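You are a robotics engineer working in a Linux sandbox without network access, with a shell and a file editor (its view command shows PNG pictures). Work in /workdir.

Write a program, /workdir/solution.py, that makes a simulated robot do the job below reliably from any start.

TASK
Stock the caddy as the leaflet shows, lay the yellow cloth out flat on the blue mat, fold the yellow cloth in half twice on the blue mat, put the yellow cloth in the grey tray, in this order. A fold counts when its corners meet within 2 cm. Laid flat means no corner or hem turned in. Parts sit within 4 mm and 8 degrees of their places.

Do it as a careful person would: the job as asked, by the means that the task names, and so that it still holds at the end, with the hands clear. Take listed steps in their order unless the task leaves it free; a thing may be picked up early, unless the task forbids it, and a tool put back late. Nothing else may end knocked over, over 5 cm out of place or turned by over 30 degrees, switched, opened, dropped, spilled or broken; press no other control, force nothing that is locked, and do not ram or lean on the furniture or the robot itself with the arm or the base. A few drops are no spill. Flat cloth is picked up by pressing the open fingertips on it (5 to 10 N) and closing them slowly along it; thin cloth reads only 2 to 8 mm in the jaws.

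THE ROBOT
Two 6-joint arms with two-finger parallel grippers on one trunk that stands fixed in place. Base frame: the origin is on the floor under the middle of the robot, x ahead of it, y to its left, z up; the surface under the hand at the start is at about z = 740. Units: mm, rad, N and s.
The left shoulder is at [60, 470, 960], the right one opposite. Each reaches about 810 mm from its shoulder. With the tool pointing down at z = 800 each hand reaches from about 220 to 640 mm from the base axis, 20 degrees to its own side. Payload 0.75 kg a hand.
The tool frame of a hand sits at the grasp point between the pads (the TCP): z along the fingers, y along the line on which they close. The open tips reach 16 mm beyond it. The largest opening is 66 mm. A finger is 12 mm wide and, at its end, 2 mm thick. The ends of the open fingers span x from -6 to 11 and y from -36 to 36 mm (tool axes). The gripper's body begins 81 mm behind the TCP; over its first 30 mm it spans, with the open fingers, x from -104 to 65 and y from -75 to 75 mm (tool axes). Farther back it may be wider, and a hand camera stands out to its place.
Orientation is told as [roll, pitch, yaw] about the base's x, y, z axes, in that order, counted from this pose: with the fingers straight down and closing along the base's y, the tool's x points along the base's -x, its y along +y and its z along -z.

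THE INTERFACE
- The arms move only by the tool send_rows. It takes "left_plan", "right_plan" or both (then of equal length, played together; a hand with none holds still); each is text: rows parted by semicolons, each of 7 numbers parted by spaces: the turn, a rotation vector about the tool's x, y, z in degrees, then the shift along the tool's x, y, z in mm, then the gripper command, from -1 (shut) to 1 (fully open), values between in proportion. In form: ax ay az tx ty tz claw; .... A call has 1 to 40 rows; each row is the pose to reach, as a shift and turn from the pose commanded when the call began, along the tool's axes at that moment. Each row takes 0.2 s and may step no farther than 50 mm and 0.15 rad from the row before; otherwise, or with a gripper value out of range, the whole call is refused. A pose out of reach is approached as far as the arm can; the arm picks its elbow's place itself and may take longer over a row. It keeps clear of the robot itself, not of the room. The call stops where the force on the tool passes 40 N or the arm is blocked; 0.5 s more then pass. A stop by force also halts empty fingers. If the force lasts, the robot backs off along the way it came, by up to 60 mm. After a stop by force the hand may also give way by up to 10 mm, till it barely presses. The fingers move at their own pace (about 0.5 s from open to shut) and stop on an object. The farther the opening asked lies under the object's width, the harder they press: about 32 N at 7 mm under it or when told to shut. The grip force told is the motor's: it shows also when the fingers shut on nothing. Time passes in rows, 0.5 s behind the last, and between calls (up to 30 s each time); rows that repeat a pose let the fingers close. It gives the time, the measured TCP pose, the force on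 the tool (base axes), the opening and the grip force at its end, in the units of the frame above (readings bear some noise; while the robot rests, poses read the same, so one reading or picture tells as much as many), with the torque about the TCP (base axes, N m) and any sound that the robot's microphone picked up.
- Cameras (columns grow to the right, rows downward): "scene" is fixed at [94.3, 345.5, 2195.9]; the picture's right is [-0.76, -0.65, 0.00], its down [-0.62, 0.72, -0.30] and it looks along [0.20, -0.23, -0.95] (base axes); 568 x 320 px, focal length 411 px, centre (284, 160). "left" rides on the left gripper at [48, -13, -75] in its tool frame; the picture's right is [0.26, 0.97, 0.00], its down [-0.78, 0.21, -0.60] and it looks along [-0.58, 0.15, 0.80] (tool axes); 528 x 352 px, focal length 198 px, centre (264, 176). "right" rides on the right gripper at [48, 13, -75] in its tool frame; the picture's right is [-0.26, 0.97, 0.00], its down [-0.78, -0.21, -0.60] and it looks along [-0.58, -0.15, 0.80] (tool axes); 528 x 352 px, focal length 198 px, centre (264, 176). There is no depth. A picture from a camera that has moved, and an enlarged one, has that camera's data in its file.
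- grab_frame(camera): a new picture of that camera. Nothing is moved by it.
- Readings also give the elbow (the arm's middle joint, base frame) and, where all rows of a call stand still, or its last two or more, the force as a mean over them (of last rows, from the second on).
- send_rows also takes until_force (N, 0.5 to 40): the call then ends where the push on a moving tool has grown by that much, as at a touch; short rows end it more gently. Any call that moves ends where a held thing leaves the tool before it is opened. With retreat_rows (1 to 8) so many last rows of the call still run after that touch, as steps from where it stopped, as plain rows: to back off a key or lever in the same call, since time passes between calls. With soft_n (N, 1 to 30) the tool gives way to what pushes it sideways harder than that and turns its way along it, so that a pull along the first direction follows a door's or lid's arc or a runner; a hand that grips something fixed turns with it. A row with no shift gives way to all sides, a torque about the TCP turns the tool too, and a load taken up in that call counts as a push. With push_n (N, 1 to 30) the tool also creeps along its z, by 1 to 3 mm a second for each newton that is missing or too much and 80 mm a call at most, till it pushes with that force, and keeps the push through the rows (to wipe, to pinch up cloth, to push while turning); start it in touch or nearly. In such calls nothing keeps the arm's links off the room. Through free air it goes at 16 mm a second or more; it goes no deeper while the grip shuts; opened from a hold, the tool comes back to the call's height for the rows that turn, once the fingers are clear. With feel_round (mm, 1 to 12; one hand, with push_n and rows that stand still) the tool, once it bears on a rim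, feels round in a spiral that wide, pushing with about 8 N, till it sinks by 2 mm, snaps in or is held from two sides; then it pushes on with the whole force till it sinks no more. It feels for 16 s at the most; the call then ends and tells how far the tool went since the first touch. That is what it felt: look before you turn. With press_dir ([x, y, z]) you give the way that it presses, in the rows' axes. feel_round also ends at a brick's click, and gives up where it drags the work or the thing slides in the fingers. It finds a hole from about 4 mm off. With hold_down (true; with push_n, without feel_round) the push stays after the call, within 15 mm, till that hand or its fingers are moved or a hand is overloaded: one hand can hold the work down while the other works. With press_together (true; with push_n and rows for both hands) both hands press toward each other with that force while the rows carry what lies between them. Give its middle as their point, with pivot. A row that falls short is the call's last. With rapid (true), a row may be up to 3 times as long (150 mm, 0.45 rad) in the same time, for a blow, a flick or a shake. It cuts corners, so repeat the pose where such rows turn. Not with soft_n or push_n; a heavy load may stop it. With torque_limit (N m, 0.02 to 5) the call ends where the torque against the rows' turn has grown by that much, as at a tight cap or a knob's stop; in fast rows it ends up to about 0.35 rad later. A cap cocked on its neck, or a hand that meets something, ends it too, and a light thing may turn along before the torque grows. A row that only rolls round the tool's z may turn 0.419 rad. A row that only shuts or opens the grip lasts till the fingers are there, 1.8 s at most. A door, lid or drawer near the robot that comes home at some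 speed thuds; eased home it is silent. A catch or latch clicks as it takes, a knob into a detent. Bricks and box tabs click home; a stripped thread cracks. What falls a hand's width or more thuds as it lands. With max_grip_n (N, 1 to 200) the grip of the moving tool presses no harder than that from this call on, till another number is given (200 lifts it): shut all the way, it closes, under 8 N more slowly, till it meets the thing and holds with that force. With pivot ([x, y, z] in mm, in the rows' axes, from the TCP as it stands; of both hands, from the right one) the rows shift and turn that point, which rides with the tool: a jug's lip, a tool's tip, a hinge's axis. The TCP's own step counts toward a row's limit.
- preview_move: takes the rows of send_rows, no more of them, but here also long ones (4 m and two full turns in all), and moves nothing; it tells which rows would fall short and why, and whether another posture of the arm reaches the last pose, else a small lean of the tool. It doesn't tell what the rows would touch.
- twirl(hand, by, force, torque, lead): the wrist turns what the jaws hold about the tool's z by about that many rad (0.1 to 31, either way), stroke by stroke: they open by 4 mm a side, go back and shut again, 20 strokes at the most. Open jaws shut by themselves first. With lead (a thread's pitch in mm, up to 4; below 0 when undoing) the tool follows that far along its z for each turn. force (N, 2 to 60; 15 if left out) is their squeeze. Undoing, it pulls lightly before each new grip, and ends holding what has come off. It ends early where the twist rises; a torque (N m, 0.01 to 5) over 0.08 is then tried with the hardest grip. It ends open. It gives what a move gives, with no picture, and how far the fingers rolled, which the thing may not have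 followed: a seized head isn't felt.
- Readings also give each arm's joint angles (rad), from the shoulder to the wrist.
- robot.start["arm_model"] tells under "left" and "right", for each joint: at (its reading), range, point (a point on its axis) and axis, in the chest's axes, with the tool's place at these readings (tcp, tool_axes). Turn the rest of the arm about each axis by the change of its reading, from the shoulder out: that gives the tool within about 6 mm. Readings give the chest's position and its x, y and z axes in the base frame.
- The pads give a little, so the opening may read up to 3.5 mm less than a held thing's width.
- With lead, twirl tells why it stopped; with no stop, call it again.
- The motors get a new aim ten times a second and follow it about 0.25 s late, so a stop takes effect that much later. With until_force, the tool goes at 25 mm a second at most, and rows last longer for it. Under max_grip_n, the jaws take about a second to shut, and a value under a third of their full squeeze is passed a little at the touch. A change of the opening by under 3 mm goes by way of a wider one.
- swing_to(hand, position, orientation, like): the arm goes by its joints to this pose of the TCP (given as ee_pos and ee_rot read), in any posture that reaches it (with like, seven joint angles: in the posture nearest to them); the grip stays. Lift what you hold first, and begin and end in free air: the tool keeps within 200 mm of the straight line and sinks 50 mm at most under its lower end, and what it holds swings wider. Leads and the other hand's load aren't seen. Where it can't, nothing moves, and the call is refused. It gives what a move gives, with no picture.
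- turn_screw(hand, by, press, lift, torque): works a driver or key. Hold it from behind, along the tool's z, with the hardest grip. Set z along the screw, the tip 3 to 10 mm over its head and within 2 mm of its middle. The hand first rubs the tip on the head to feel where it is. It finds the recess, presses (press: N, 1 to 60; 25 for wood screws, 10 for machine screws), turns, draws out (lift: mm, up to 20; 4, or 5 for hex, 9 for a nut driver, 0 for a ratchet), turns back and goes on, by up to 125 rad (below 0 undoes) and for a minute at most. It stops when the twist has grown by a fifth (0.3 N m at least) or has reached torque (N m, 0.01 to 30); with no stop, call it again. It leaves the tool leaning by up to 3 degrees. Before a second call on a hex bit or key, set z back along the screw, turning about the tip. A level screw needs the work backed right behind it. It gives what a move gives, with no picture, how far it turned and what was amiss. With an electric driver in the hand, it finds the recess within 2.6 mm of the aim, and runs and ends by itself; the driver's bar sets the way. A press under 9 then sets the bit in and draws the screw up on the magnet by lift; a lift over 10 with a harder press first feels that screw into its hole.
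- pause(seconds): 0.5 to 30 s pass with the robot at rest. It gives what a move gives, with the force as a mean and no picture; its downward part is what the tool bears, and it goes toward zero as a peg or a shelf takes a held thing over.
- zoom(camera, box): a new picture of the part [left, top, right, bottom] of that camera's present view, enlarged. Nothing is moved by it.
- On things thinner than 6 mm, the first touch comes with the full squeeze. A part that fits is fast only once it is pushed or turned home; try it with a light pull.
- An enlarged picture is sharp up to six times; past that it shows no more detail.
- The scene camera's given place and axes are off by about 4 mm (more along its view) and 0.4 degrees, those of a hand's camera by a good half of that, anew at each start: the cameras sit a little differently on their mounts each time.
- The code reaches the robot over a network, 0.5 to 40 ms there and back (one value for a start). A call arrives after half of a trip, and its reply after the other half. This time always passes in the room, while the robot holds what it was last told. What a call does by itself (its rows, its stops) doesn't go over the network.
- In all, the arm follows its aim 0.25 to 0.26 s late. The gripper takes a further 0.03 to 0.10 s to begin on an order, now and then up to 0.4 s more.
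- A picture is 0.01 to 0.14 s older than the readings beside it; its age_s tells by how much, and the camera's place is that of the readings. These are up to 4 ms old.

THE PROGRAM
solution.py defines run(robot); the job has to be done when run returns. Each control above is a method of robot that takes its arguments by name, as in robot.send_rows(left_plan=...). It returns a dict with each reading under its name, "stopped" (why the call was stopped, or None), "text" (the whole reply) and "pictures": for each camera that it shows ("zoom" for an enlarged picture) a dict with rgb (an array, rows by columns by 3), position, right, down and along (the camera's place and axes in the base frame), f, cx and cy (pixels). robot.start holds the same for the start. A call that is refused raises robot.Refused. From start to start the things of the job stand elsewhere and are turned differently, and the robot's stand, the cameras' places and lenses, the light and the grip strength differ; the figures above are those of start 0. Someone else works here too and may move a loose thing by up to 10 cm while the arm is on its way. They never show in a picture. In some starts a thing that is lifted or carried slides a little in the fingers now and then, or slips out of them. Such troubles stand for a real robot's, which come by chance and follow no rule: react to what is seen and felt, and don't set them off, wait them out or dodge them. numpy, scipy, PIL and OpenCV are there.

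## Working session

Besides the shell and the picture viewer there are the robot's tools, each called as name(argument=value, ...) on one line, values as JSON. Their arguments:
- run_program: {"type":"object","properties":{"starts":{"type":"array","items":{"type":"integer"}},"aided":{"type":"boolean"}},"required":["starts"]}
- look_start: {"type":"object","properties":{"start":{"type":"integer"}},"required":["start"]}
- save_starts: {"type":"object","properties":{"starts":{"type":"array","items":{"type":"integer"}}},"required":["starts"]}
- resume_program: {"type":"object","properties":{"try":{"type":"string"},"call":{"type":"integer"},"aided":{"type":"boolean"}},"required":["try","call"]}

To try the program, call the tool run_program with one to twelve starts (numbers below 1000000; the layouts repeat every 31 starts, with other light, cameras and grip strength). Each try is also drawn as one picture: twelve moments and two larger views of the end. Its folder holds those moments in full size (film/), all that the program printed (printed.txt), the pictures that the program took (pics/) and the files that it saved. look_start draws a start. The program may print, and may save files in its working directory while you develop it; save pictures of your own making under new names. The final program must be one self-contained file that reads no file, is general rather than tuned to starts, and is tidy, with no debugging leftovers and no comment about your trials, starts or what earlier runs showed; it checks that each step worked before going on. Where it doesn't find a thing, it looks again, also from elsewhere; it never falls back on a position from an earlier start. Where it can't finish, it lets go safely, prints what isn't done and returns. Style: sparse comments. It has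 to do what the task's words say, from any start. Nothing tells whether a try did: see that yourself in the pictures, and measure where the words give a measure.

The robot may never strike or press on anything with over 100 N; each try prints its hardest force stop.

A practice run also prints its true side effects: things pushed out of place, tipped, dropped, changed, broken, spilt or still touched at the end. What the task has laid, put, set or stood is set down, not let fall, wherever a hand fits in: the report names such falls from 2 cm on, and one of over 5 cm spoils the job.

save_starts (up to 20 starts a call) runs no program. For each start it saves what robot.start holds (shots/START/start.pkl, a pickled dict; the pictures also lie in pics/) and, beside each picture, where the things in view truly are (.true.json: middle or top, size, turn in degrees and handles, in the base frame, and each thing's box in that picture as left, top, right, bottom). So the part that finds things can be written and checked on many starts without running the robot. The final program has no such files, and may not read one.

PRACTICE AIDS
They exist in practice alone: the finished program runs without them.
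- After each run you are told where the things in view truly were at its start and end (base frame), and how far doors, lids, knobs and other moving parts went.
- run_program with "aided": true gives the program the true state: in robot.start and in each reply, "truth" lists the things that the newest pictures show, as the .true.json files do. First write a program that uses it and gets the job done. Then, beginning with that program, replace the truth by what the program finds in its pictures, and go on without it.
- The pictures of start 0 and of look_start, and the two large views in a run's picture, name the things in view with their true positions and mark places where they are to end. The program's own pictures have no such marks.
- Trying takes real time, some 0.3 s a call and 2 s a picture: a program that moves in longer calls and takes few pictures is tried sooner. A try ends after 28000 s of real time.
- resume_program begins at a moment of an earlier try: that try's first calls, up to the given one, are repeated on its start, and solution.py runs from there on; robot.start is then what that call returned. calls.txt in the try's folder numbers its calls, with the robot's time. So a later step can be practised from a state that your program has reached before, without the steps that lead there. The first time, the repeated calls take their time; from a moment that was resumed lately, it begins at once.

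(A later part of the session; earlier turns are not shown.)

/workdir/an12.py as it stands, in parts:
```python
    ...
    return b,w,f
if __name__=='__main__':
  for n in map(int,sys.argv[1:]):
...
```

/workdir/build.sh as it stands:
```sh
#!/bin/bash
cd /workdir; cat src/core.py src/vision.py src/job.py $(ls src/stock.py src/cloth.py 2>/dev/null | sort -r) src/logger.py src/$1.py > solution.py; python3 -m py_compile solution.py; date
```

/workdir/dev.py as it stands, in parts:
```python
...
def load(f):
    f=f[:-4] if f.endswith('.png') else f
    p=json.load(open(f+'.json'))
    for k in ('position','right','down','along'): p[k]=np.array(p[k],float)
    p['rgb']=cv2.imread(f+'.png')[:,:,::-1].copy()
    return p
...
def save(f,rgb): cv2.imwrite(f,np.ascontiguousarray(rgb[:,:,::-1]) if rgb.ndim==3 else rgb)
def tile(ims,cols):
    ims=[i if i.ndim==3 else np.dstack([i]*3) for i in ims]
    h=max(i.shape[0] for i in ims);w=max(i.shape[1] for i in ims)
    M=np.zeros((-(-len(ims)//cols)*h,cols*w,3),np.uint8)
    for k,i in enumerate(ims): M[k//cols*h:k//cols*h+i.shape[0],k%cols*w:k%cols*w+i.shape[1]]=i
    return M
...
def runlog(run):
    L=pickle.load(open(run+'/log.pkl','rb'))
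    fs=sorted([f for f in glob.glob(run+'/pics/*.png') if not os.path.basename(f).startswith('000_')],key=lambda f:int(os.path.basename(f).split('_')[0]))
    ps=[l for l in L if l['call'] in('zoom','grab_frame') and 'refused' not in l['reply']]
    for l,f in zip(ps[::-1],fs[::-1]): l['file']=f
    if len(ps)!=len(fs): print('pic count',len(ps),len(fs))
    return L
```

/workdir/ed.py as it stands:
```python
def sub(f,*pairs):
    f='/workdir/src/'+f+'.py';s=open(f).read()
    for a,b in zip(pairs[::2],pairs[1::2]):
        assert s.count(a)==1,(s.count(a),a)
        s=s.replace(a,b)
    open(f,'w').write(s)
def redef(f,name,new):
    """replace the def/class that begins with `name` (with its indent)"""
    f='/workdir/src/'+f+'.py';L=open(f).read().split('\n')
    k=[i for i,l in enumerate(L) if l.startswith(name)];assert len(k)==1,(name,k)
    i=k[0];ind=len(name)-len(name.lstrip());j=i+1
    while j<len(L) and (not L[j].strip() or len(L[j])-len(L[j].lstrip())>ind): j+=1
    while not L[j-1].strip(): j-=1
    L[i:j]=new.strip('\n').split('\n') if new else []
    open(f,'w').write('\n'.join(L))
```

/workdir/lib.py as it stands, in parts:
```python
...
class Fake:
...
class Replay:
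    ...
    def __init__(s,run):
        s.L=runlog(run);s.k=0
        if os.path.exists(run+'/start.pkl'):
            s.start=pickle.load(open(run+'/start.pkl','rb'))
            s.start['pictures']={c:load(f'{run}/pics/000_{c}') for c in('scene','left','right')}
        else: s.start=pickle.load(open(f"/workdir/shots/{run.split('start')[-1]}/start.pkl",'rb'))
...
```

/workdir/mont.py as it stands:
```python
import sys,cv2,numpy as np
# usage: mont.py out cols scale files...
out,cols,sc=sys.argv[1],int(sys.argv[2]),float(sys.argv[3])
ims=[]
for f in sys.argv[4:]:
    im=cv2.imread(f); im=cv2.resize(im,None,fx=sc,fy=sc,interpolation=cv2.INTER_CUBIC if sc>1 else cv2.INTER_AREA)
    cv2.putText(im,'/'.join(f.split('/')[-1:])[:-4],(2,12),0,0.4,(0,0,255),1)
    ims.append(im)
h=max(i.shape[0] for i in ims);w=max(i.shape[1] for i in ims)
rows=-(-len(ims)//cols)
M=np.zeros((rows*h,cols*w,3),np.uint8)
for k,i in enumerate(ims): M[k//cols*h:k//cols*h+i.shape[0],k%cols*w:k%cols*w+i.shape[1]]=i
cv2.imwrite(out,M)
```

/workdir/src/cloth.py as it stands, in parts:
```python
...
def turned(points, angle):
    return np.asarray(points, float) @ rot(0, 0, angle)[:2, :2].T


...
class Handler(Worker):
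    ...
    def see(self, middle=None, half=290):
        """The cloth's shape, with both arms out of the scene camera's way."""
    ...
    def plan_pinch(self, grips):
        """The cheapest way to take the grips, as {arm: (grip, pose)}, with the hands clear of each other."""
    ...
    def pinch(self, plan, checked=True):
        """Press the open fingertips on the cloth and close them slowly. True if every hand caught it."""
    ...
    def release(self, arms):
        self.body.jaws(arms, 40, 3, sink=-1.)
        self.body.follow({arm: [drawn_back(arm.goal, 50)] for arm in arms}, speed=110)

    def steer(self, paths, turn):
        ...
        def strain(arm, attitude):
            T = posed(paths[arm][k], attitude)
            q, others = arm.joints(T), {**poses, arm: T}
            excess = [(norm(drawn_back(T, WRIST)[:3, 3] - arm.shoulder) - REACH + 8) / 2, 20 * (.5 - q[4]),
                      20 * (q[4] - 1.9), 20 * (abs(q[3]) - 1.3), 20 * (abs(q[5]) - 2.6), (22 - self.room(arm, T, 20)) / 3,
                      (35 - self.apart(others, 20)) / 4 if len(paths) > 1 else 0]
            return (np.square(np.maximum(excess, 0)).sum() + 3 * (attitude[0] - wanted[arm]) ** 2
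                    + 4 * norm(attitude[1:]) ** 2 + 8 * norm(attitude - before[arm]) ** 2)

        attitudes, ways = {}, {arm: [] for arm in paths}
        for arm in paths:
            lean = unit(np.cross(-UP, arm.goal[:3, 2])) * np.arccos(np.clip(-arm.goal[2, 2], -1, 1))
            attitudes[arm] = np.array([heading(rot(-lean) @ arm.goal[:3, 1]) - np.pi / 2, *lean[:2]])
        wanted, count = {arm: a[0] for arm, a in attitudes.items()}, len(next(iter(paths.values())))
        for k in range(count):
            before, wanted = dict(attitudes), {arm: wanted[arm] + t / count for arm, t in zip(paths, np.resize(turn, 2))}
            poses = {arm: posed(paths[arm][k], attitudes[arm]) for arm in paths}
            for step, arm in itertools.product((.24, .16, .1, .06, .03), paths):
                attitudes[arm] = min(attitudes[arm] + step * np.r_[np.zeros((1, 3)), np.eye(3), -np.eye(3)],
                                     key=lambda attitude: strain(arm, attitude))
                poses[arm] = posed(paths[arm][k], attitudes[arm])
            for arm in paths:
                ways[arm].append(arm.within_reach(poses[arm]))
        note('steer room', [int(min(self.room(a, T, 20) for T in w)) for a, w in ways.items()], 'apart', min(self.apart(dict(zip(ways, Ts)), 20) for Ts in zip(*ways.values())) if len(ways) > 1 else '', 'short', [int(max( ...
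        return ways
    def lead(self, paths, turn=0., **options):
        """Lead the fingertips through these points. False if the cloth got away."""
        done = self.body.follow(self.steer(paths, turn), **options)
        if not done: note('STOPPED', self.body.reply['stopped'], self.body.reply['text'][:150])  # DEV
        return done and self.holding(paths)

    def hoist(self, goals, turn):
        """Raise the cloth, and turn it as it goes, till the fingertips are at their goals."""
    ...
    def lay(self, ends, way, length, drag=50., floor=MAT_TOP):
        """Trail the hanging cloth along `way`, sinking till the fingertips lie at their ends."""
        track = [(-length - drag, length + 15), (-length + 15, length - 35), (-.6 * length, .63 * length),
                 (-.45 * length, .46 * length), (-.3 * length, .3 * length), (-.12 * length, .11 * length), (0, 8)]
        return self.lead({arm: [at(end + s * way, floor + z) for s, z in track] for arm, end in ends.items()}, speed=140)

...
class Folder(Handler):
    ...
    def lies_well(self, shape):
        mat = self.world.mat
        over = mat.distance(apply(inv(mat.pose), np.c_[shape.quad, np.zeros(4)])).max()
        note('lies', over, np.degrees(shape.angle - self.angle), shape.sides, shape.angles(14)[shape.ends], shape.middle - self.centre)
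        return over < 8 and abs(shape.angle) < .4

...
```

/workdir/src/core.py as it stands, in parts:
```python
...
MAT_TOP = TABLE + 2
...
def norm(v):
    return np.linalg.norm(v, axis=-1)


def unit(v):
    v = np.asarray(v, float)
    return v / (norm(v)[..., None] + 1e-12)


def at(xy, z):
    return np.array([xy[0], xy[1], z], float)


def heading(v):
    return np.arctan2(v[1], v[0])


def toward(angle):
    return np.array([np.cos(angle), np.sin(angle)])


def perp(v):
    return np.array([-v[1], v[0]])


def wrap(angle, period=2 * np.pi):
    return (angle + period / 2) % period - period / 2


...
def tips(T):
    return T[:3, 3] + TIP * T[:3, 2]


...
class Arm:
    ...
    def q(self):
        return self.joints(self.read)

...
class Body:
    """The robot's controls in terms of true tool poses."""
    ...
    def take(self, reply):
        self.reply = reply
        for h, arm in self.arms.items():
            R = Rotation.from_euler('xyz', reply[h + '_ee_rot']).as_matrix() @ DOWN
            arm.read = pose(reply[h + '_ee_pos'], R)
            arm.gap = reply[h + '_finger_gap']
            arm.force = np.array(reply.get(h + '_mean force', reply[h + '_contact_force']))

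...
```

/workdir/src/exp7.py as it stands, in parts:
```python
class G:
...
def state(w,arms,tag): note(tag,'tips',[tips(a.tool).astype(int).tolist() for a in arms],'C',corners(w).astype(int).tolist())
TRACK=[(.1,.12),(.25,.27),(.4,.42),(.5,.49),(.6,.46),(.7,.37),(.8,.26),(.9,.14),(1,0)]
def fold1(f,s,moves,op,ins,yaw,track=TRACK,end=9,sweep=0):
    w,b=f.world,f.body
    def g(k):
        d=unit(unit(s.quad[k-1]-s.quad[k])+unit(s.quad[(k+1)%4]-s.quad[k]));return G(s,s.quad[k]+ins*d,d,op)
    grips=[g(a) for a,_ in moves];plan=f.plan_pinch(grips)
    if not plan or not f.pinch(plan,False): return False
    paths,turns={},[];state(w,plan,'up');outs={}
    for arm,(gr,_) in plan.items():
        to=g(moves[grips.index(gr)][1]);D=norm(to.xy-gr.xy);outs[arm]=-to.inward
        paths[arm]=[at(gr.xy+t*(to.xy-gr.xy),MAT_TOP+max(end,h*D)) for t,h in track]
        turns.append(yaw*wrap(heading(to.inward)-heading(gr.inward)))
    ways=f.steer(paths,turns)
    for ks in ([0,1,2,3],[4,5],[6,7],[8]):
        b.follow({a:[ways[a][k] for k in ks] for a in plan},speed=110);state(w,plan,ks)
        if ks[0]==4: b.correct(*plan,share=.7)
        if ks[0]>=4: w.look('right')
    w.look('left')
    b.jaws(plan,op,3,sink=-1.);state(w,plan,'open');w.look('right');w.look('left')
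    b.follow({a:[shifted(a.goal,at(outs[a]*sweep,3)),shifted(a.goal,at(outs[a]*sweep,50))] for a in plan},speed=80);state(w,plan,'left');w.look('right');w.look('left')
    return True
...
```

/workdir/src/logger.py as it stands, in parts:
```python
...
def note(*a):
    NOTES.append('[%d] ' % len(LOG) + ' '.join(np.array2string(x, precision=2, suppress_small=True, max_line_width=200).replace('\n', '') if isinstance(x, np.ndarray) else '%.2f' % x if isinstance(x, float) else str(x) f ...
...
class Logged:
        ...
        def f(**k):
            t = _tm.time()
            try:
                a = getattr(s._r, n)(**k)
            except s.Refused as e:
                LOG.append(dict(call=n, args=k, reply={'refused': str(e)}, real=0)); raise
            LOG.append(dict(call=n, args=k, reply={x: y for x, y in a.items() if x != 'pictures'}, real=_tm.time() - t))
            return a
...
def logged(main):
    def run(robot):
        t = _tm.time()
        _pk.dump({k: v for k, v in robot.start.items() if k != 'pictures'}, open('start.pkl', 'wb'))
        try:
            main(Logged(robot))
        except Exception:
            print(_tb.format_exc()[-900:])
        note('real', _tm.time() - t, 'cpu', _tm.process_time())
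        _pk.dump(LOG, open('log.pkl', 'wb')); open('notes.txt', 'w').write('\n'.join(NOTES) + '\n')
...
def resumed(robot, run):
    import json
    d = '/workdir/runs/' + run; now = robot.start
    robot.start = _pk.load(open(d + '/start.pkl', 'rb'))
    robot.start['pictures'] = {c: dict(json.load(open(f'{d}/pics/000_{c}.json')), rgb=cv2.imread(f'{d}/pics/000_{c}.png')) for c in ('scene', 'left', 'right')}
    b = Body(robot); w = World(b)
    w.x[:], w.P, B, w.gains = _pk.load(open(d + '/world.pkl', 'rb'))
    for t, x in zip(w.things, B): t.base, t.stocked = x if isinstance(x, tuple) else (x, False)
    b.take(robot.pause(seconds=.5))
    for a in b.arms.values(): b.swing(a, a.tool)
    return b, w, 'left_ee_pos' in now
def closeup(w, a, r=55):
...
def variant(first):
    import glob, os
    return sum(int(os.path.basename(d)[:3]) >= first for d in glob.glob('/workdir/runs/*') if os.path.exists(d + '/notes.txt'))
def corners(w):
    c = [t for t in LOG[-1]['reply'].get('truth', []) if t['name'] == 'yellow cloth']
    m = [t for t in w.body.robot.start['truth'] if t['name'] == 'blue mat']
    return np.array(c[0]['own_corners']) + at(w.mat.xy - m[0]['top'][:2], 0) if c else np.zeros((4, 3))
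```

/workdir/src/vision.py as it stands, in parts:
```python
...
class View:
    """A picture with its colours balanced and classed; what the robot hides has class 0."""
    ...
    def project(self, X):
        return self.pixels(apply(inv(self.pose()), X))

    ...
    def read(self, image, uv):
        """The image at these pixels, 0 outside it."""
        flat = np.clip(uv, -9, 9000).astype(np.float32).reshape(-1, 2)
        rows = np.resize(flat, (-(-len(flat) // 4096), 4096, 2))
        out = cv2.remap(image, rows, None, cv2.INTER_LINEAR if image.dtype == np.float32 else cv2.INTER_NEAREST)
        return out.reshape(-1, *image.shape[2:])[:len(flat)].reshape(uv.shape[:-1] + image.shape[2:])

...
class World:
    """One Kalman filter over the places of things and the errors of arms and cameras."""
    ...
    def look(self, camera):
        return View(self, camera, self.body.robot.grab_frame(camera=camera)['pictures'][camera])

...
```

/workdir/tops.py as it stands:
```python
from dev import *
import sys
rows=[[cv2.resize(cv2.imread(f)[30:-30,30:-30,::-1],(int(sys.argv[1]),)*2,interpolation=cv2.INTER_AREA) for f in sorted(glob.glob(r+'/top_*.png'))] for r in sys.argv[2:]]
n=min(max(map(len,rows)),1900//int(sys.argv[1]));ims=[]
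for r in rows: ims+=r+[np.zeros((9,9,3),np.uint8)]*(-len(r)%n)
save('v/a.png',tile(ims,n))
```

View /workdir/v/a.png

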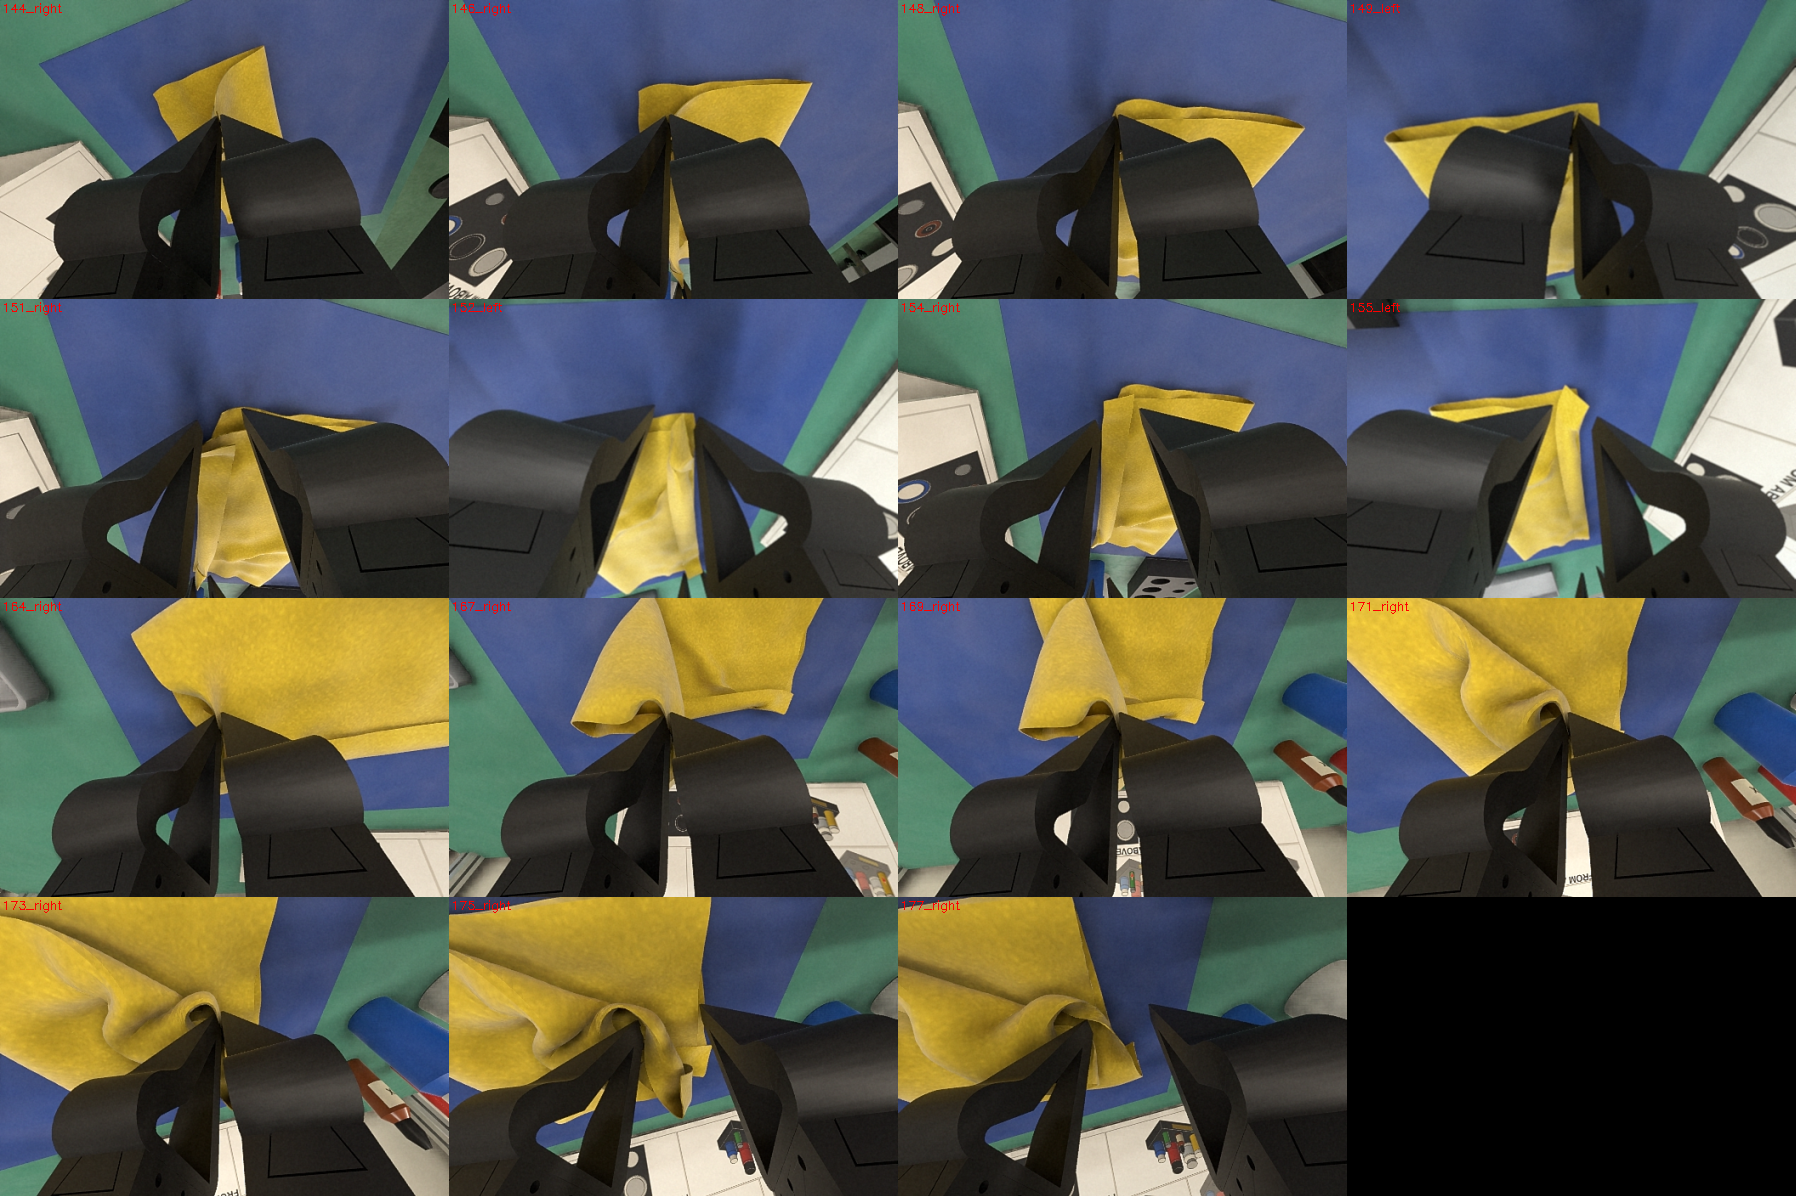

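```bash
cd /workdir && cat > hv.py <<'E'
from lib import *
import sys
def world_of(run):
    d='/workdir/runs/'+run
    st=pickle.load(open(d+'/start.pkl','rb'));st['pictures']={c:load(f'{d}/pics/000_{c}') for c in('scene','left','right')}
    b=Body(Fake(st));w=World(b)
    w.x[:],w.P,B,w.gains=pickle.load(open(d+'/world.pkl','rb'))
    for t,x in zip(w.things,B): t.base,t.stocked=x if isinstance(x,tuple) else (x,False)
    return b,w
def topview(b,w,l,mid,half,scale=2):
    v=View(w,l['args']['camera'],load(l['file']))
    st=np.arange(-half,half,1/scale);X,Y=np.meshgrid(mid[0]-st,mid[1]-st,indexing='ij')
    im=np.clip(v.read(v.rgb,v.project(np.dstack([X,Y,0*X+MAT_TOP+2]))),0,255).astype(np.uint8).copy()
    for g in range(-600,900,50):
        r=int((mid[0]+half-g)*scale);c=int((mid[1]+half-g)*scale)
        if 0<=r<len(im): im[r,::4]=255;cv2.putText(im,str(g),(0,r),0,.45,(255,255,255),1)
        if 0<=c<len(im): im[::4,c]=255;cv2.putText(im,str(g),(c,12),0,.45,(255,255,255),1)
    return im
if __name__=='__main__':
    b,w=world_of(sys.argv[1]);L=runlog(glob.glob('runs/'+sys.argv[2]+'*')[0]);mid=[float(v) for v in sys.argv[3].split(',')]
    ims=[]
    for k in map(int,sys.argv[4:]):
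        b.take([l['reply'] for l in L[:k] if 'left_ee_pos' in l['reply']][-1]);ims.append(topview(b,w,L[k-1],mid[:2],mid[2],220/mid[2]))
    save('v/a.png',tile(ims,4))
E
python3 hv.py 013_start19 017 460,-190,120 13 15 17 26
```

```text
pic count 18 19
```

View /workdir/v/a.png

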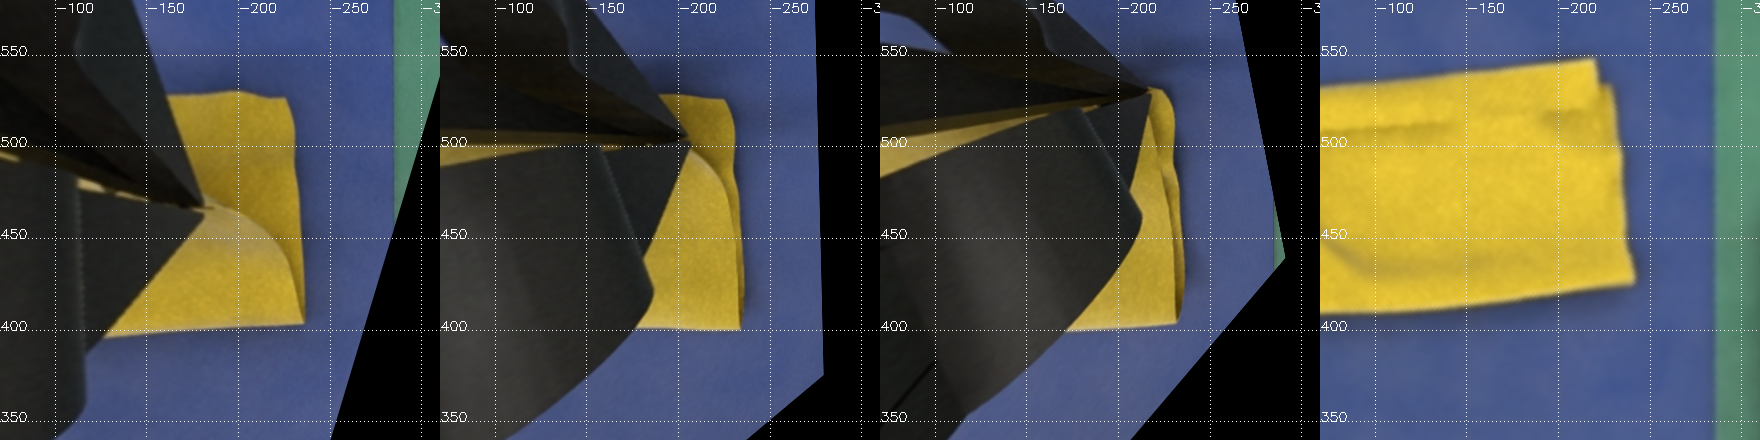

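```bash
cd /workdir && cat runs/014*/notes.txt; python3 mont.py v/a.png 6 0.6 $(ls runs/014_start19/pics/*.png | sed -n '3,8p;11,16p') $(ls runs/015_start19/pics/*.png | sed -n '4,9p')
```

```text
[5] cloth [[ 246   50  750] [ 515   55  744] [ 534 -219  748] [ 257 -229  754]] 0.96 754.00 area 277.37 [280 269 275 277]
[5] TEST 1 40 14 0 False
[7] cloth [[ 246   50  750] [ 515   55  744] [ 534 -219  748] [ 257 -229  754]] 0.96 754.00 area 277.40 [280 269 275 277]
[7] TEST -1 30 12 0 True
[10] [array([-1.4,  1.6, 11.7]), array([-2.5, -3. ,  9.8])]
[11] corner-tip right [-14. -11.   1.]
[13] corner-tip right [ -8. -10.  11.]
[14] corner-tip left [-9. 12.  6.]
[15] gaps [1.5, 1.5]
[16] corner-tip right [ -8. -10.  12.]
[19] corner-tip right [-16. -11.   4.]
[21] corner-tip right [-15. -11. -23.]
[23] cloth [[ 243   48  748] [ 517   51  744] [ 527 -225  748] [ 251 -229  748]] 0.95 753.00 area 277.82 [278 274 277 276]
[23] TEST 1 56 16 0 False
[25] cloth [[ 243   48  748] [ 517   51  744] [ 527 -225  748] [ 251 -229  748]] 0.95 753.00 area 277.82 [278 274 277 276]
[25] TEST -1 22 9 0 True
[28] [array([-0.2,  2.7, 12.3]), array([-1.9, -1.3, 14.5])]
[29] corner-tip right [-8. -7.  5.]
[31] corner-tip right [-4. -4. 13.]
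[32] corner-tip left [-7. 10.  8.]
[33] gaps [1.5, 1.1]
[34] corner-tip right [-3. -4. 12.]
[37] corner-tip right [-8. -7.  7.]
[39] corner-tip right [ -9. -10. -22.]
[41] cloth [[ 241   48  749] [ 516   51  744] [ 527 -224  748] [ 250 -230  751]] 0.96 753.00 area 278.17 [279 275 276 277]
[41] real 76.09 cpu 2.76
```

View /workdir/v/a.png

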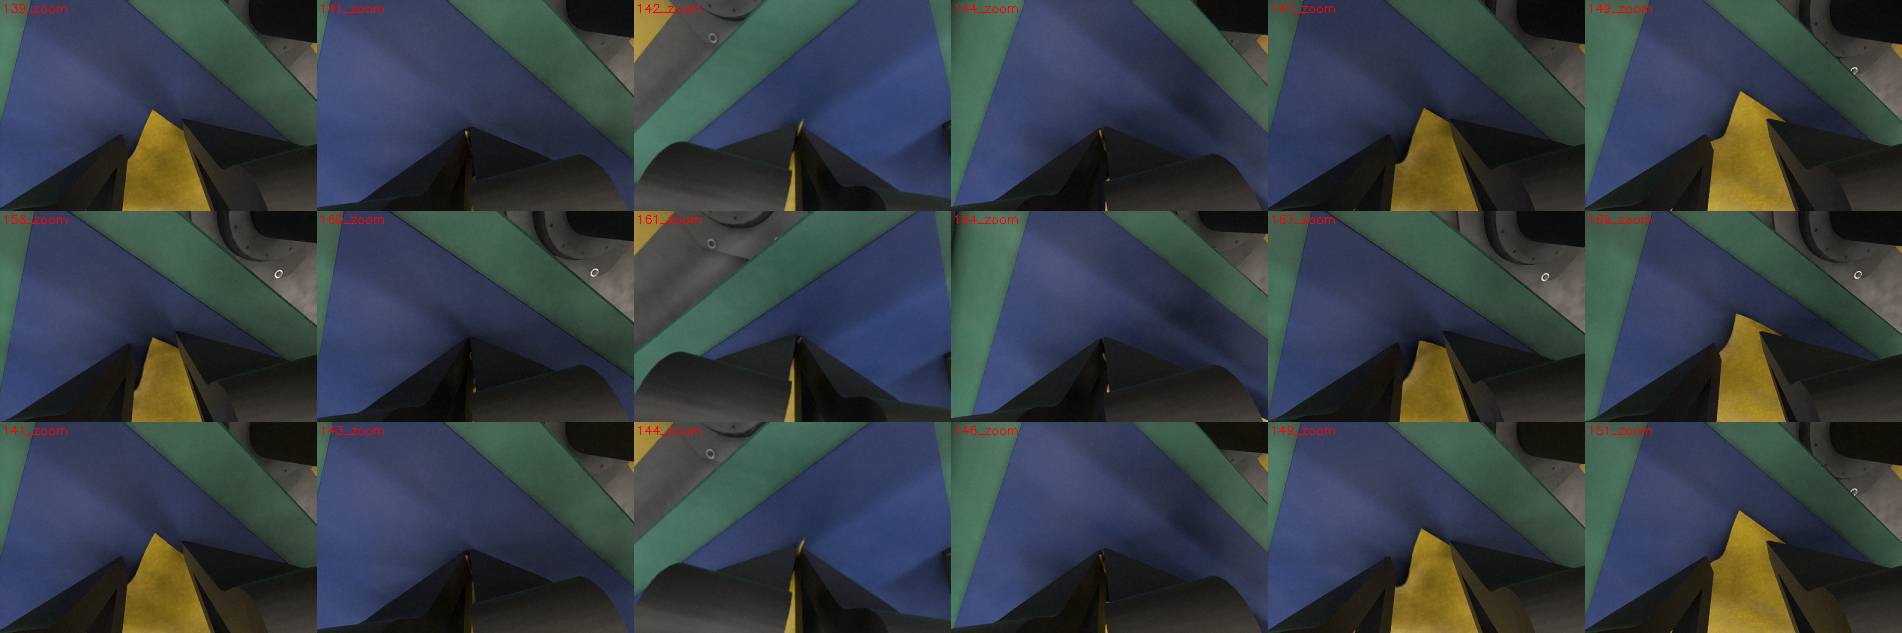

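```bash
cd /workdir && python3 - <<'E'
from ed import *
sub('exp7',"def fold1(f,s,moves,op,ins,yaw,track=TRACK,end=9,sweep=0):","LOW=[(.1,.10),(.25,.24),(.4,.37),(.5,.42),(.6,.36),(.7,.27),(.8,.18),(.9,.09),(1,0)]\ndef fold1(f,s,moves,op,ins,yaw,track=TRACK,end=9,sweep=0,turn=0):",
"return G(s,s.quad[k]+ins*d,d,op)","r=G(s,s.quad[k]+ins*d,toward(heading(d)+turn*(1 if k%2 else -1)),op);r.d=d;return r",
"outs[arm]=-to.inward","outs[arm]=-to.d","wrap(heading(to.inward)-heading(gr.inward))","wrap(heading(to.d)-heading(gr.d))",
"        if ks[0]>=4: w.look('right')\n    w.look('left')\n","        if ks[0] in(0,8): w.look('right')\n",
"state(w,plan,'open');w.look('right');w.look('left')","state(w,plan,'open');w.look('right')","state(w,plan,'left');w.look('right');w.look('left')","state(w,plan,'left');w.look('right')")
redef('exp7','def run','''def run(robot):
    b,w,alt=resumed(robot,'013_start19');f=Folder(b,w);v=variant(19);note('variant',v)
    s=f.see()
    fold1(f,s,[(1,0),(2,3)],*[(26,8,-1,LOW),(26,8,-1,LOW,9,0,np.pi/2),(34,14,-1,LOW,9,0,np.pi/2)][v])
    s=f.see();f.lies_well(s)
''')
sub('cloth',"+ 8 * norm(attitude - before[arm]) ** 2)","+ 8 * norm(attitude - before[arm]) ** 2)" ,
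"            before, wanted = dict(attitudes), {arm: wanted[arm] + t / count for arm, t in zip(paths, np.resize(turn, 2))}\n",
"""            for arm, step in zip(paths, np.resize(turn, 2) / count):
                wanted[arm], attitudes[arm] = wanted[arm] + step, attitudes[arm] + [step, 0, 0]
            before = dict(attitudes)
""")
E
./build.sh exp7
cat > ex.sh <<'E'
#!/bin/bash
# ex.sh runs... : notes + last top + hand pictures
cd /workdir
for r in "$@"; do grep -v -e '^\[5\] cloth' -e real -e lies runs/$r*/notes.txt; done
python3 - "$@" <<'P'
from dev import *
import sys
rows=[]
for r in sys.argv[1:]:
    d=glob.glob('runs/'+r+'*')[0]
    ims=[cv2.resize(cv2.imread(f)[:,:,::-1],(375,250),interpolation=cv2.INTER_AREA) for f in sorted(glob.glob(d+'/pics/*_right.png')+glob.glob(d+'/pics/*_left.png'))[-4:]]
    ims+=[np.zeros((250,375,3),np.uint8)]*(4-len(ims))
    t=cv2.imread(sorted(glob.glob(d+'/top_*.png'))[-1])[:,:,::-1]
    m=(t[...,0].astype(int)-t[...,2]>90);y,x=[int(np.clip(np.median(c),h,len(t)-h)) for c,h in zip(np.nonzero(m),(125,188))]
    rows+=ims+[t[y-125:y+125,x-187:x+188]]
save('v/a.png',tile(rows,5))
P
E
chmod +x ex.sh
```

```text
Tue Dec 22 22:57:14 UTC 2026
```

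resume_program(try="013_start19", call=101, aided=true)

```text
start 19: the program ran to its end; ended at 272 s after 22 calls; force stops 0; side effects: none; picture: runs/019_start19/film.png
truly, at the start (base frame, mm): cleaning caddy middle [357.0, 193.0, 758.0], turned -90.0 degrees; alcohol dispenser middle [500.0, 233.0, 789.0], turned 21.0 degrees; flux remover can middle [635.0, 296.0, 802.0], turned -80.0 degrees; lacquer bottle middle [515.0, 157.0, 786.0], turned -180.0 degrees; swab tube middle [470.0, 350.0, 792.0], turned -146.0 degrees; flux bottle middle [602.0, 183.0, 790.0], turned -152.0 degrees; solder tube middle [331.0, 401.0, 780.0], turned 126.0 degrees; yellow cloth middle [579.0, -457.0, 755.0], its own corners [[561.0, -506.0, 741.0], [599.0, -540.0, 755.0], [650.0, -356.0, 741.0], [531.0, -438.0, 741.0]], 26% lying open; blue mat top [425.0, -90.0, 742.0], turned -90.0 degrees; clean tray top [358.0, -425.0, 744.0], turned -90.0 degrees; grey tray middle [358.0, -425.0, 750.0], turned -90.0 degrees
truly, at the end (base frame, mm): cleaning caddy middle [357.0, 193.0, 758.0], turned -90.0 degrees; alcohol dispenser middle [500.0, 233.0, 789.0], turned 21.0 degrees; flux remover can middle [635.0, 296.0, 802.0], turned -80.0 degrees; lacquer bottle middle [515.0, 157.0, 786.0], turned -180.0 degrees; swab tube middle [470.0, 350.0, 792.0], turned -146.0 degrees; flux bottle middle [602.0, 183.0, 790.0], turned -152.0 degrees; solder tube middle [331.0, 401.0, 780.0], turned 126.0 degrees; yellow cloth middle [491.0, -80.0, 745.0], its own corners [[508.0, 53.0, 768.0], [551.0, 55.0, 744.0], [549.0, -218.0, 748.0], [523.0, -212.0, 757.0]], 46% lying open; blue mat top [425.0, -90.0, 742.0], turned -90.0 degrees; clean tray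 top [358.0, -425.0, 744.0], turned -90.0 degrees; grey tray middle [358.0, -425.0, 750.0], turned -90.0 degrees
```

resume_program(try="013_start19", call=101, aided=true)

```text
start 19: the program ran to its end; ended at 272 s after 15 calls; force stops 0; side effects: none; picture: runs/020_start19/film.png
truly, at the start (base frame, mm): cleaning caddy middle [357.0, 193.0, 758.0], turned -90.0 degrees; alcohol dispenser middle [500.0, 233.0, 789.0], turned 21.0 degrees; flux remover can middle [635.0, 296.0, 802.0], turned -80.0 degrees; lacquer bottle middle [515.0, 157.0, 786.0], turned -180.0 degrees; swab tube middle [470.0, 350.0, 792.0], turned -146.0 degrees; flux bottle middle [602.0, 183.0, 790.0], turned -152.0 degrees; solder tube middle [331.0, 401.0, 780.0], turned 126.0 degrees; yellow cloth middle [579.0, -457.0, 755.0], its own corners [[561.0, -506.0, 741.0], [599.0, -540.0, 755.0], [650.0, -356.0, 741.0], [531.0, -438.0, 741.0]], 26% lying open; blue mat top [425.0, -90.0, 742.0], turned -90.0 degrees; clean tray top [358.0, -425.0, 744.0], turned -90.0 degrees; grey tray middle [358.0, -425.0, 750.0], turned -90.0 degrees
truly, at the end (base frame, mm): cleaning caddy middle [357.0, 193.0, 758.0], turned -90.0 degrees; alcohol dispenser middle [500.0, 233.0, 789.0], turned 21.0 degrees; flux remover can middle [635.0, 296.0, 802.0], turned -80.0 degrees; lacquer bottle middle [515.0, 157.0, 786.0], turned -180.0 degrees; swab tube middle [470.0, 350.0, 792.0], turned -146.0 degrees; flux bottle middle [602.0, 183.0, 790.0], turned -152.0 degrees; solder tube middle [331.0, 401.0, 780.0], turned 126.0 degrees; yellow cloth middle [383.0, -89.0, 744.0], its own corners [[243.0, 48.0, 743.0], [514.0, 55.0, 744.0], [528.0, -219.0,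 747.0], [252.0, -232.0, 756.0]], 98% lying open; blue mat top [425.0, -90.0, 742.0], turned -90.0 degrees; clean tray top [358.0, -425.0, 744.0], turned -90.0 degrees; grey tray middle [358.0, -425.0, 750.0], turned -90.0 degrees
```

resume_program(try="013_start19", call=101, aided=true)

```text
start 19: the program ran to its end; ended at 267 s after 15 calls; force stops 0; side effects: none; picture: runs/021_start19/film.png
truly, at the start (base frame, mm): cleaning caddy middle [357.0, 193.0, 758.0], turned -90.0 degrees; alcohol dispenser middle [500.0, 233.0, 789.0], turned 21.0 degrees; flux remover can middle [635.0, 296.0, 802.0], turned -80.0 degrees; lacquer bottle middle [515.0, 157.0, 786.0], turned -180.0 degrees; swab tube middle [470.0, 350.0, 792.0], turned -146.0 degrees; flux bottle middle [602.0, 183.0, 790.0], turned -152.0 degrees; solder tube middle [331.0, 401.0, 780.0], turned 126.0 degrees; yellow cloth middle [579.0, -457.0, 755.0], its own corners [[561.0, -506.0, 741.0], [599.0, -540.0, 755.0], [650.0, -356.0, 741.0], [531.0, -438.0, 741.0]], 26% lying open; blue mat top [425.0, -90.0, 742.0], turned -90.0 degrees; clean tray top [358.0, -425.0, 744.0], turned -90.0 degrees; grey tray middle [358.0, -425.0, 750.0], turned -90.0 degrees
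truly, at the end (base frame, mm): cleaning caddy middle [357.0, 193.0, 758.0], turned -90.0 degrees; alcohol dispenser middle [500.0, 233.0, 789.0], turned 21.0 degrees; flux remover can middle [635.0, 296.0, 802.0], turned -80.0 degrees; lacquer bottle middle [515.0, 157.0, 786.0], turned -180.0 degrees; swab tube middle [470.0, 350.0, 792.0], turned -146.0 degrees; flux bottle middle [602.0, 183.0, 790.0], turned -152.0 degrees; solder tube middle [331.0, 401.0, 780.0], turned 126.0 degrees; yellow cloth middle [379.0, -95.0, 744.0], its own corners [[240.0, 42.0, 749.0], [511.0, 47.0, 744.0], [522.0, -227.0, 747.0], [250.0, -237.0, 751.0]], 97% lying open; blue mat top [425.0, -90.0, 742.0], turned -90.0 degrees; clean tray top [358.0, -425.0, 744.0], turned -90.0 degrees; grey tray middle [358.0, -425.0, 750.0], turned -90.0 degrees
```

```bash
cd /workdir && ./ex.sh 019 020 021
```

```text
[3] variant 0
[5] plan 1.06 [('left', [254.0, 42.0], 0, 5, 26), ('right', [266.0, -223.0], 2, 0, 26)]
[8] press left [ 0.7  -0.67  1.92] [-1.   2.9 11.7]
[8] press right [ 0.5  -0.53 -0.02] [-1.8 -1.4 15. ]
[10] pinched [1.5, 1.1]
[10] up tips [[254, 38, 764], [265, -221, 763]] C [[246, 46, 773], [516, 54, 744], [530, -221, 748], [260, -227, 774]]
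[10] steer room [30, 41] apart inf short [0, 0] end [[0, -4, -8], [0, 0, 0]]
[11] [0, 1, 2, 3] tips [[381, 43, 850], [397, -218, 850]] C [[370, 43, 859], [519, 53, 744], [535, -221, 748], [391, -220, 860]]
[13] [4, 5] tips [[429, 43, 811], [448, -214, 810]] C [[418, 40, 820], [519, 53, 744], [535, -221, 748], [441, -214, 820]]
[14] [6, 7] tips [[481, 44, 765], [497, -211, 766]] C [[471, 37, 773], [527, 52, 744], [535, -221, 748], [492, -209, 776]]
[15] [8] tips [[505, 41, 751], [523, -210, 752]] C [[496, 33, 759], [546, 52, 745], [549, -221, 747], [519, -206, 762]]
[17] open tips [[514, 50, 750], [529, -218, 749]] C [[507, 52, 768], [550, 54, 744], [548, -218, 748], [523, -215, 753]]
[19] left tips [[511, 48, 799], [530, -217, 796]] C [[507, 52, 768], [550, 54, 744], [548, -218, 748], [522, -212, 757]]
[22] cloth [[ 507   52  768] [ 550   54  744] [ 548 -218  748] [ 522 -212  757]] 0.46 768.00 area 188.36 [265  49 273  28]
[3] variant 1
[5] plan 3.40 [('left', [254.0, 42.0], -1, 5, 26), ('right', [266.0, -223.0], 1, 0, 26)]
[8] press left [ 3.24 -4.5   2.79] [-1.2  3.3  7.3]
[8] press right [ 0.92 -2.19  0.08] [-3.7 -3.8 16.4]
[10] pinched [0.0, 1.5]
[15] cloth [[ 242   47  743] [ 513   54  744] [ 527 -219  747] [ 251 -232  756]] 0.98 756.00 area 280.62 [280 271 274 276]
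[3] variant 2
[5] plan 3.37 [('left', [259.0, 38.0], -1, 5, 34), ('right', [270.0, -219.0], 1, 0, 34)]
[8] press left [ 2.47 -1.63  2.47] [-1.6  5.6  7.9]
[8] press right [ 1.7  -1.85  0.  ] [-0.6 -1.3 11.5]
[10] pinched [0.0, 1.9]
[15] cloth [[ 239   41  749] [ 510   46  744] [ 521 -227  747] [ 249 -237  751]] 0.97 753.00 area 280.12 [279 271 274 272]
```

View /workdir/v/a.png

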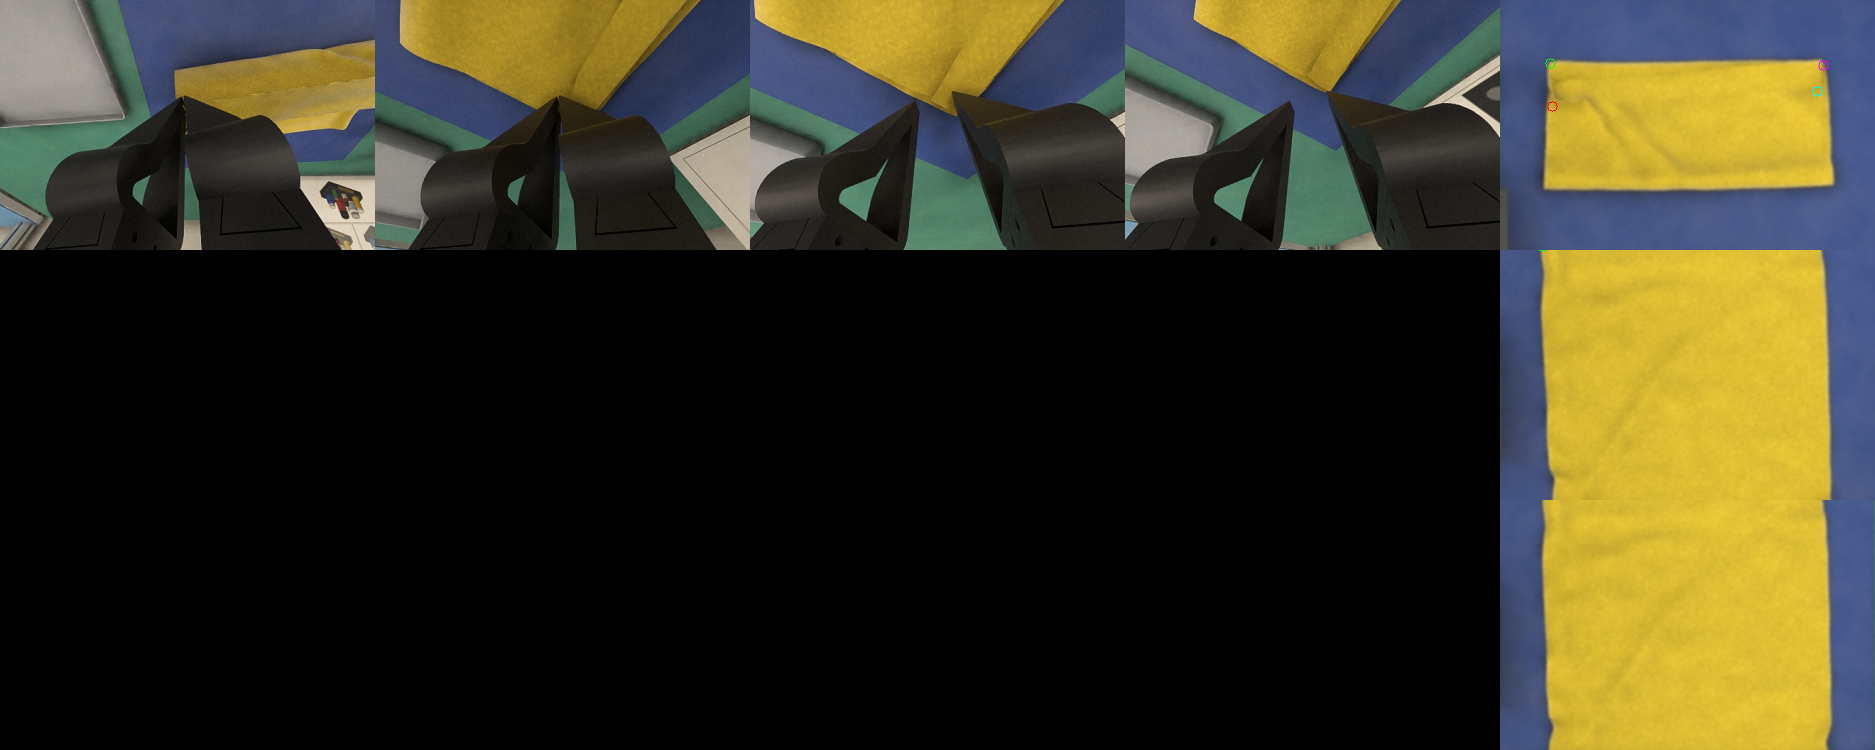

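```bash
cd /workdir
cat > src/exp8.py <<'E'
class G:
    def __init__(s,shape,xy,inward,opening): s.shape,s.xy,s.inward,s.opening=shape,xy,inward,opening
def state(w,arms,tag): note(tag,'tips',[tips(a.tool).astype(int).tolist() for a in arms],'C',corners(w).astype(int).tolist())
def hang(f,s,k,op,ins,centre,way,drag=30):
    w,b=f.world,f.body;q=np.roll(s.quad,-k,0)
    A,B=q[:2].mean(0),q[2:].mean(0);d=unit(B-A);length=(norm(q[0]-q[1])+norm(q[2]-q[3]))/4-op/2
    plan=f.plan_pinch([G(s,A+ins*d,d,op),G(s,B-ins*d,-d,op)])
    if not plan or not f.pinch(plan,False): return False
    state(w,plan,'up');w.look('right')
    chord=np.subtract(*(g.xy for g,_ in plan.values()));turn=wrap(heading(perp(way))-heading(chord),np.pi)
    half=turned(chord,turn)/2;end=centre+way*(length-70)
    f.lead({a:[at(g.xy,MAT_TOP+length+20)] for a,(g,_) in plan.items()},speed=90);state(w,plan,'hang')
    f.hoist(dict.fromkeys(plan,at(end-way*(length+drag),MAT_TOP+length+20)),turn);state(w,plan,'turned');w.look('right')
    f.lay({a:end+e*half for a,e in zip(plan,(1,-1))},way,length,drag);state(w,plan,'laid')
    f.release(plan);state(w,plan,'free')
@logged
def run(robot):
    b,w,alt=resumed(robot,'013_start19');f=Folder(b,w);v=variant(22);note('variant',v)
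    s=f.see()
    hang(f,s,0,40,10,np.array([390,-70]),toward(np.radians(180+50)))
    s=f.see();f.lies_well(s)
    hang(f,s,int(s.sides[:2].argmax()),50,18,np.array([380,-90]),toward(np.pi))
    s=f.see();f.lies_well(s)
E
./build.sh exp8
```

```text
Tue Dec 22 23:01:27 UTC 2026
```

resume_program(try="013_start19", call=101, aided=true)

```text
start 19: the program ran to its end; ended at 311 s after 35 calls; force stops 0; side effects: none; picture: runs/022_start19/film.png
truly, at the start (base frame, mm): cleaning caddy middle [357.0, 193.0, 758.0], turned -90.0 degrees; alcohol dispenser middle [500.0, 233.0, 789.0], turned 21.0 degrees; flux remover can middle [635.0, 296.0, 802.0], turned -80.0 degrees; lacquer bottle middle [515.0, 157.0, 786.0], turned -180.0 degrees; swab tube middle [470.0, 350.0, 792.0], turned -146.0 degrees; flux bottle middle [602.0, 183.0, 790.0], turned -152.0 degrees; solder tube middle [331.0, 401.0, 780.0], turned 126.0 degrees; yellow cloth middle [579.0, -457.0, 755.0], its own corners [[561.0, -506.0, 741.0], [599.0, -540.0, 755.0], [650.0, -356.0, 741.0], [531.0, -438.0, 741.0]], 26% lying open; blue mat top [425.0, -90.0, 742.0], turned -90.0 degrees; clean tray top [358.0, -425.0, 744.0], turned -90.0 degrees; grey tray middle [358.0, -425.0, 750.0], turned -90.0 degrees
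truly, at the end (base frame, mm): cleaning caddy middle [357.0, 193.0, 758.0], turned -90.0 degrees; alcohol dispenser middle [500.0, 233.0, 789.0], turned 21.0 degrees; flux remover can middle [635.0, 296.0, 802.0], turned -80.0 degrees; lacquer bottle middle [515.0, 157.0, 786.0], turned -180.0 degrees; swab tube middle [470.0, 350.0, 792.0], turned -146.0 degrees; flux bottle middle [602.0, 183.0, 790.0], turned -152.0 degrees; solder tube middle [331.0, 401.0, 780.0], turned 126.0 degrees; yellow cloth middle [466.0, -115.0, 754.0], its own corners [[406.0, -249.0, 745.0], [463.0, 3.0, 743.0], [503.0, 22.0, 743.0], [517.0, -229.0, 751.0]], 37% lying open; clean tray top [358.0, -425.0, 744.0], turned -90.0 degrees; grey tray middle [358.0, -425.0, 750.0], turned -90.0 degrees; leaflet middle [763.0, 3.0, 873.0], turned -95.0 degrees
```

```bash
cd /workdir && ./ex.sh 022; cp v/a.png v/b.png; python3 tops.py 500 runs/022*; python3 mont.py v/a.png 1 1 v/a.png v/b.png
```

```text
[3] variant 0
[5] plan 1.75 [('left', [382.0, 40.0], 0, 0, 40), ('right', [397.0, -215.0], 1, 0, 40)]
[8] press left [ 2.2  -1.47  2.43] [-3.7  6.1  7.2]
[8] press right [ 0.19 -0.86  0.52] [-0.2 -0.5 11.9]
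[10] pinched [0.0, 1.9]
[15] cloth [[ 246   41  749] [ 512   50  744] [ 517 -225  747] [ 284 -238  753]] 0.88 770.00 area 266.75 [282 266 276 233]
[15] plan 11.93 [('left', [287.0, -98.0], -36, 17, 50), ('right', [497.0, -89.0], 4, 5, 50)]
[18] press left [ 1.45 -2.7   4.18] [-2.5  7.6  4.5]
[18] press right [4.48 1.97 1.21] [-6.  -5.2  4.6]
[20] pinched [1.9, 1.9]
[20] up tips [[282, -94, 765], [497, -90, 763]] C [[240, 35, 749], [518, 29, 744], [538, -202, 747], [264, -218, 753]]
[21] steer room [60, 60] apart 37.34 short [0, 0] end [[12, -9, -14], [0, 2, -5]]
[22] hang tips [[284, -99, 877], [499, -89, 876]] C [[239, -80, 754], [517, -94, 751], [526, -95, 755], [277, -117, 754]]
[22] steer room [60, 60] apart 3.41 short [1, 0] end [[-4, -56, -32], [-12, 12, -18]]
[23] STOPPED None time_s: 300.6
left_ee_pos: [453.9, -183.6, 887.1]
left_ee_rot: [-1.042, 0.424, 0.807]
left_contact_force: [-5.2, 9.4, 2.0]
left_wrist_torque: [0.09, 0
[23] turned tips [[467, -189, 875], [483, 14, 873]] C [[386, -219, 774], [496, 25, 750], [500, 46, 755], [476, -220, 750]]
[24] steer room [60, 25] apart 4.19 short [0, 0] end [[-4, -46, -2], [-1, -20, -32]]
[25] STOPPED stopped in row 6 (left hand): the arm was blocked (arm near the other arm); the commanded pose is now the measured one time_s: 303.3
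left_ee_pos: [456.9, -190.8, 876.4]
left_ee_rot: [-1.143, 0.173, 0.709]
left_contact_force: [-1.7, 5.1, 2.3]
left_wrist_torque: [0.11, 0
[25] laid tips [[473, -195, 865], [478, 14, 882]] C [[406, -215, 749], [490, 37, 760], [493, 52, 770], [501, -216, 743]]
[27] free tips [[453, -177, 883], [460, 19, 902]] C [[405, -249, 745], [462, 2, 743], [502, 21, 743], [516, -229, 751]]
[29] cloth [[ 405 -249  745] [ 462    2  743] [ 502   21  743] [ 516 -229  751]] 0.37 789.00 area 70.21 [112 258  44 251]
[31] cloth [[ 405 -249  745] [ 462    2  743] [ 502   21  743] [ 516 -229  751]] 0.37 789.00 area 68.62 [112 258  44 251]
[33] cloth [[ 405 -249  745] [ 462    2  743] [ 502   21  743] [ 516 -229  751]] 0.37 789.00 area 74.82 [112 258  44 251]
[35] cloth [[ 405 -249  745] [ 462    2  743] [ 502   21  743] [ 516 -229  751]] 0.37 789.00 area 94.35 [112 258  44 251]
```

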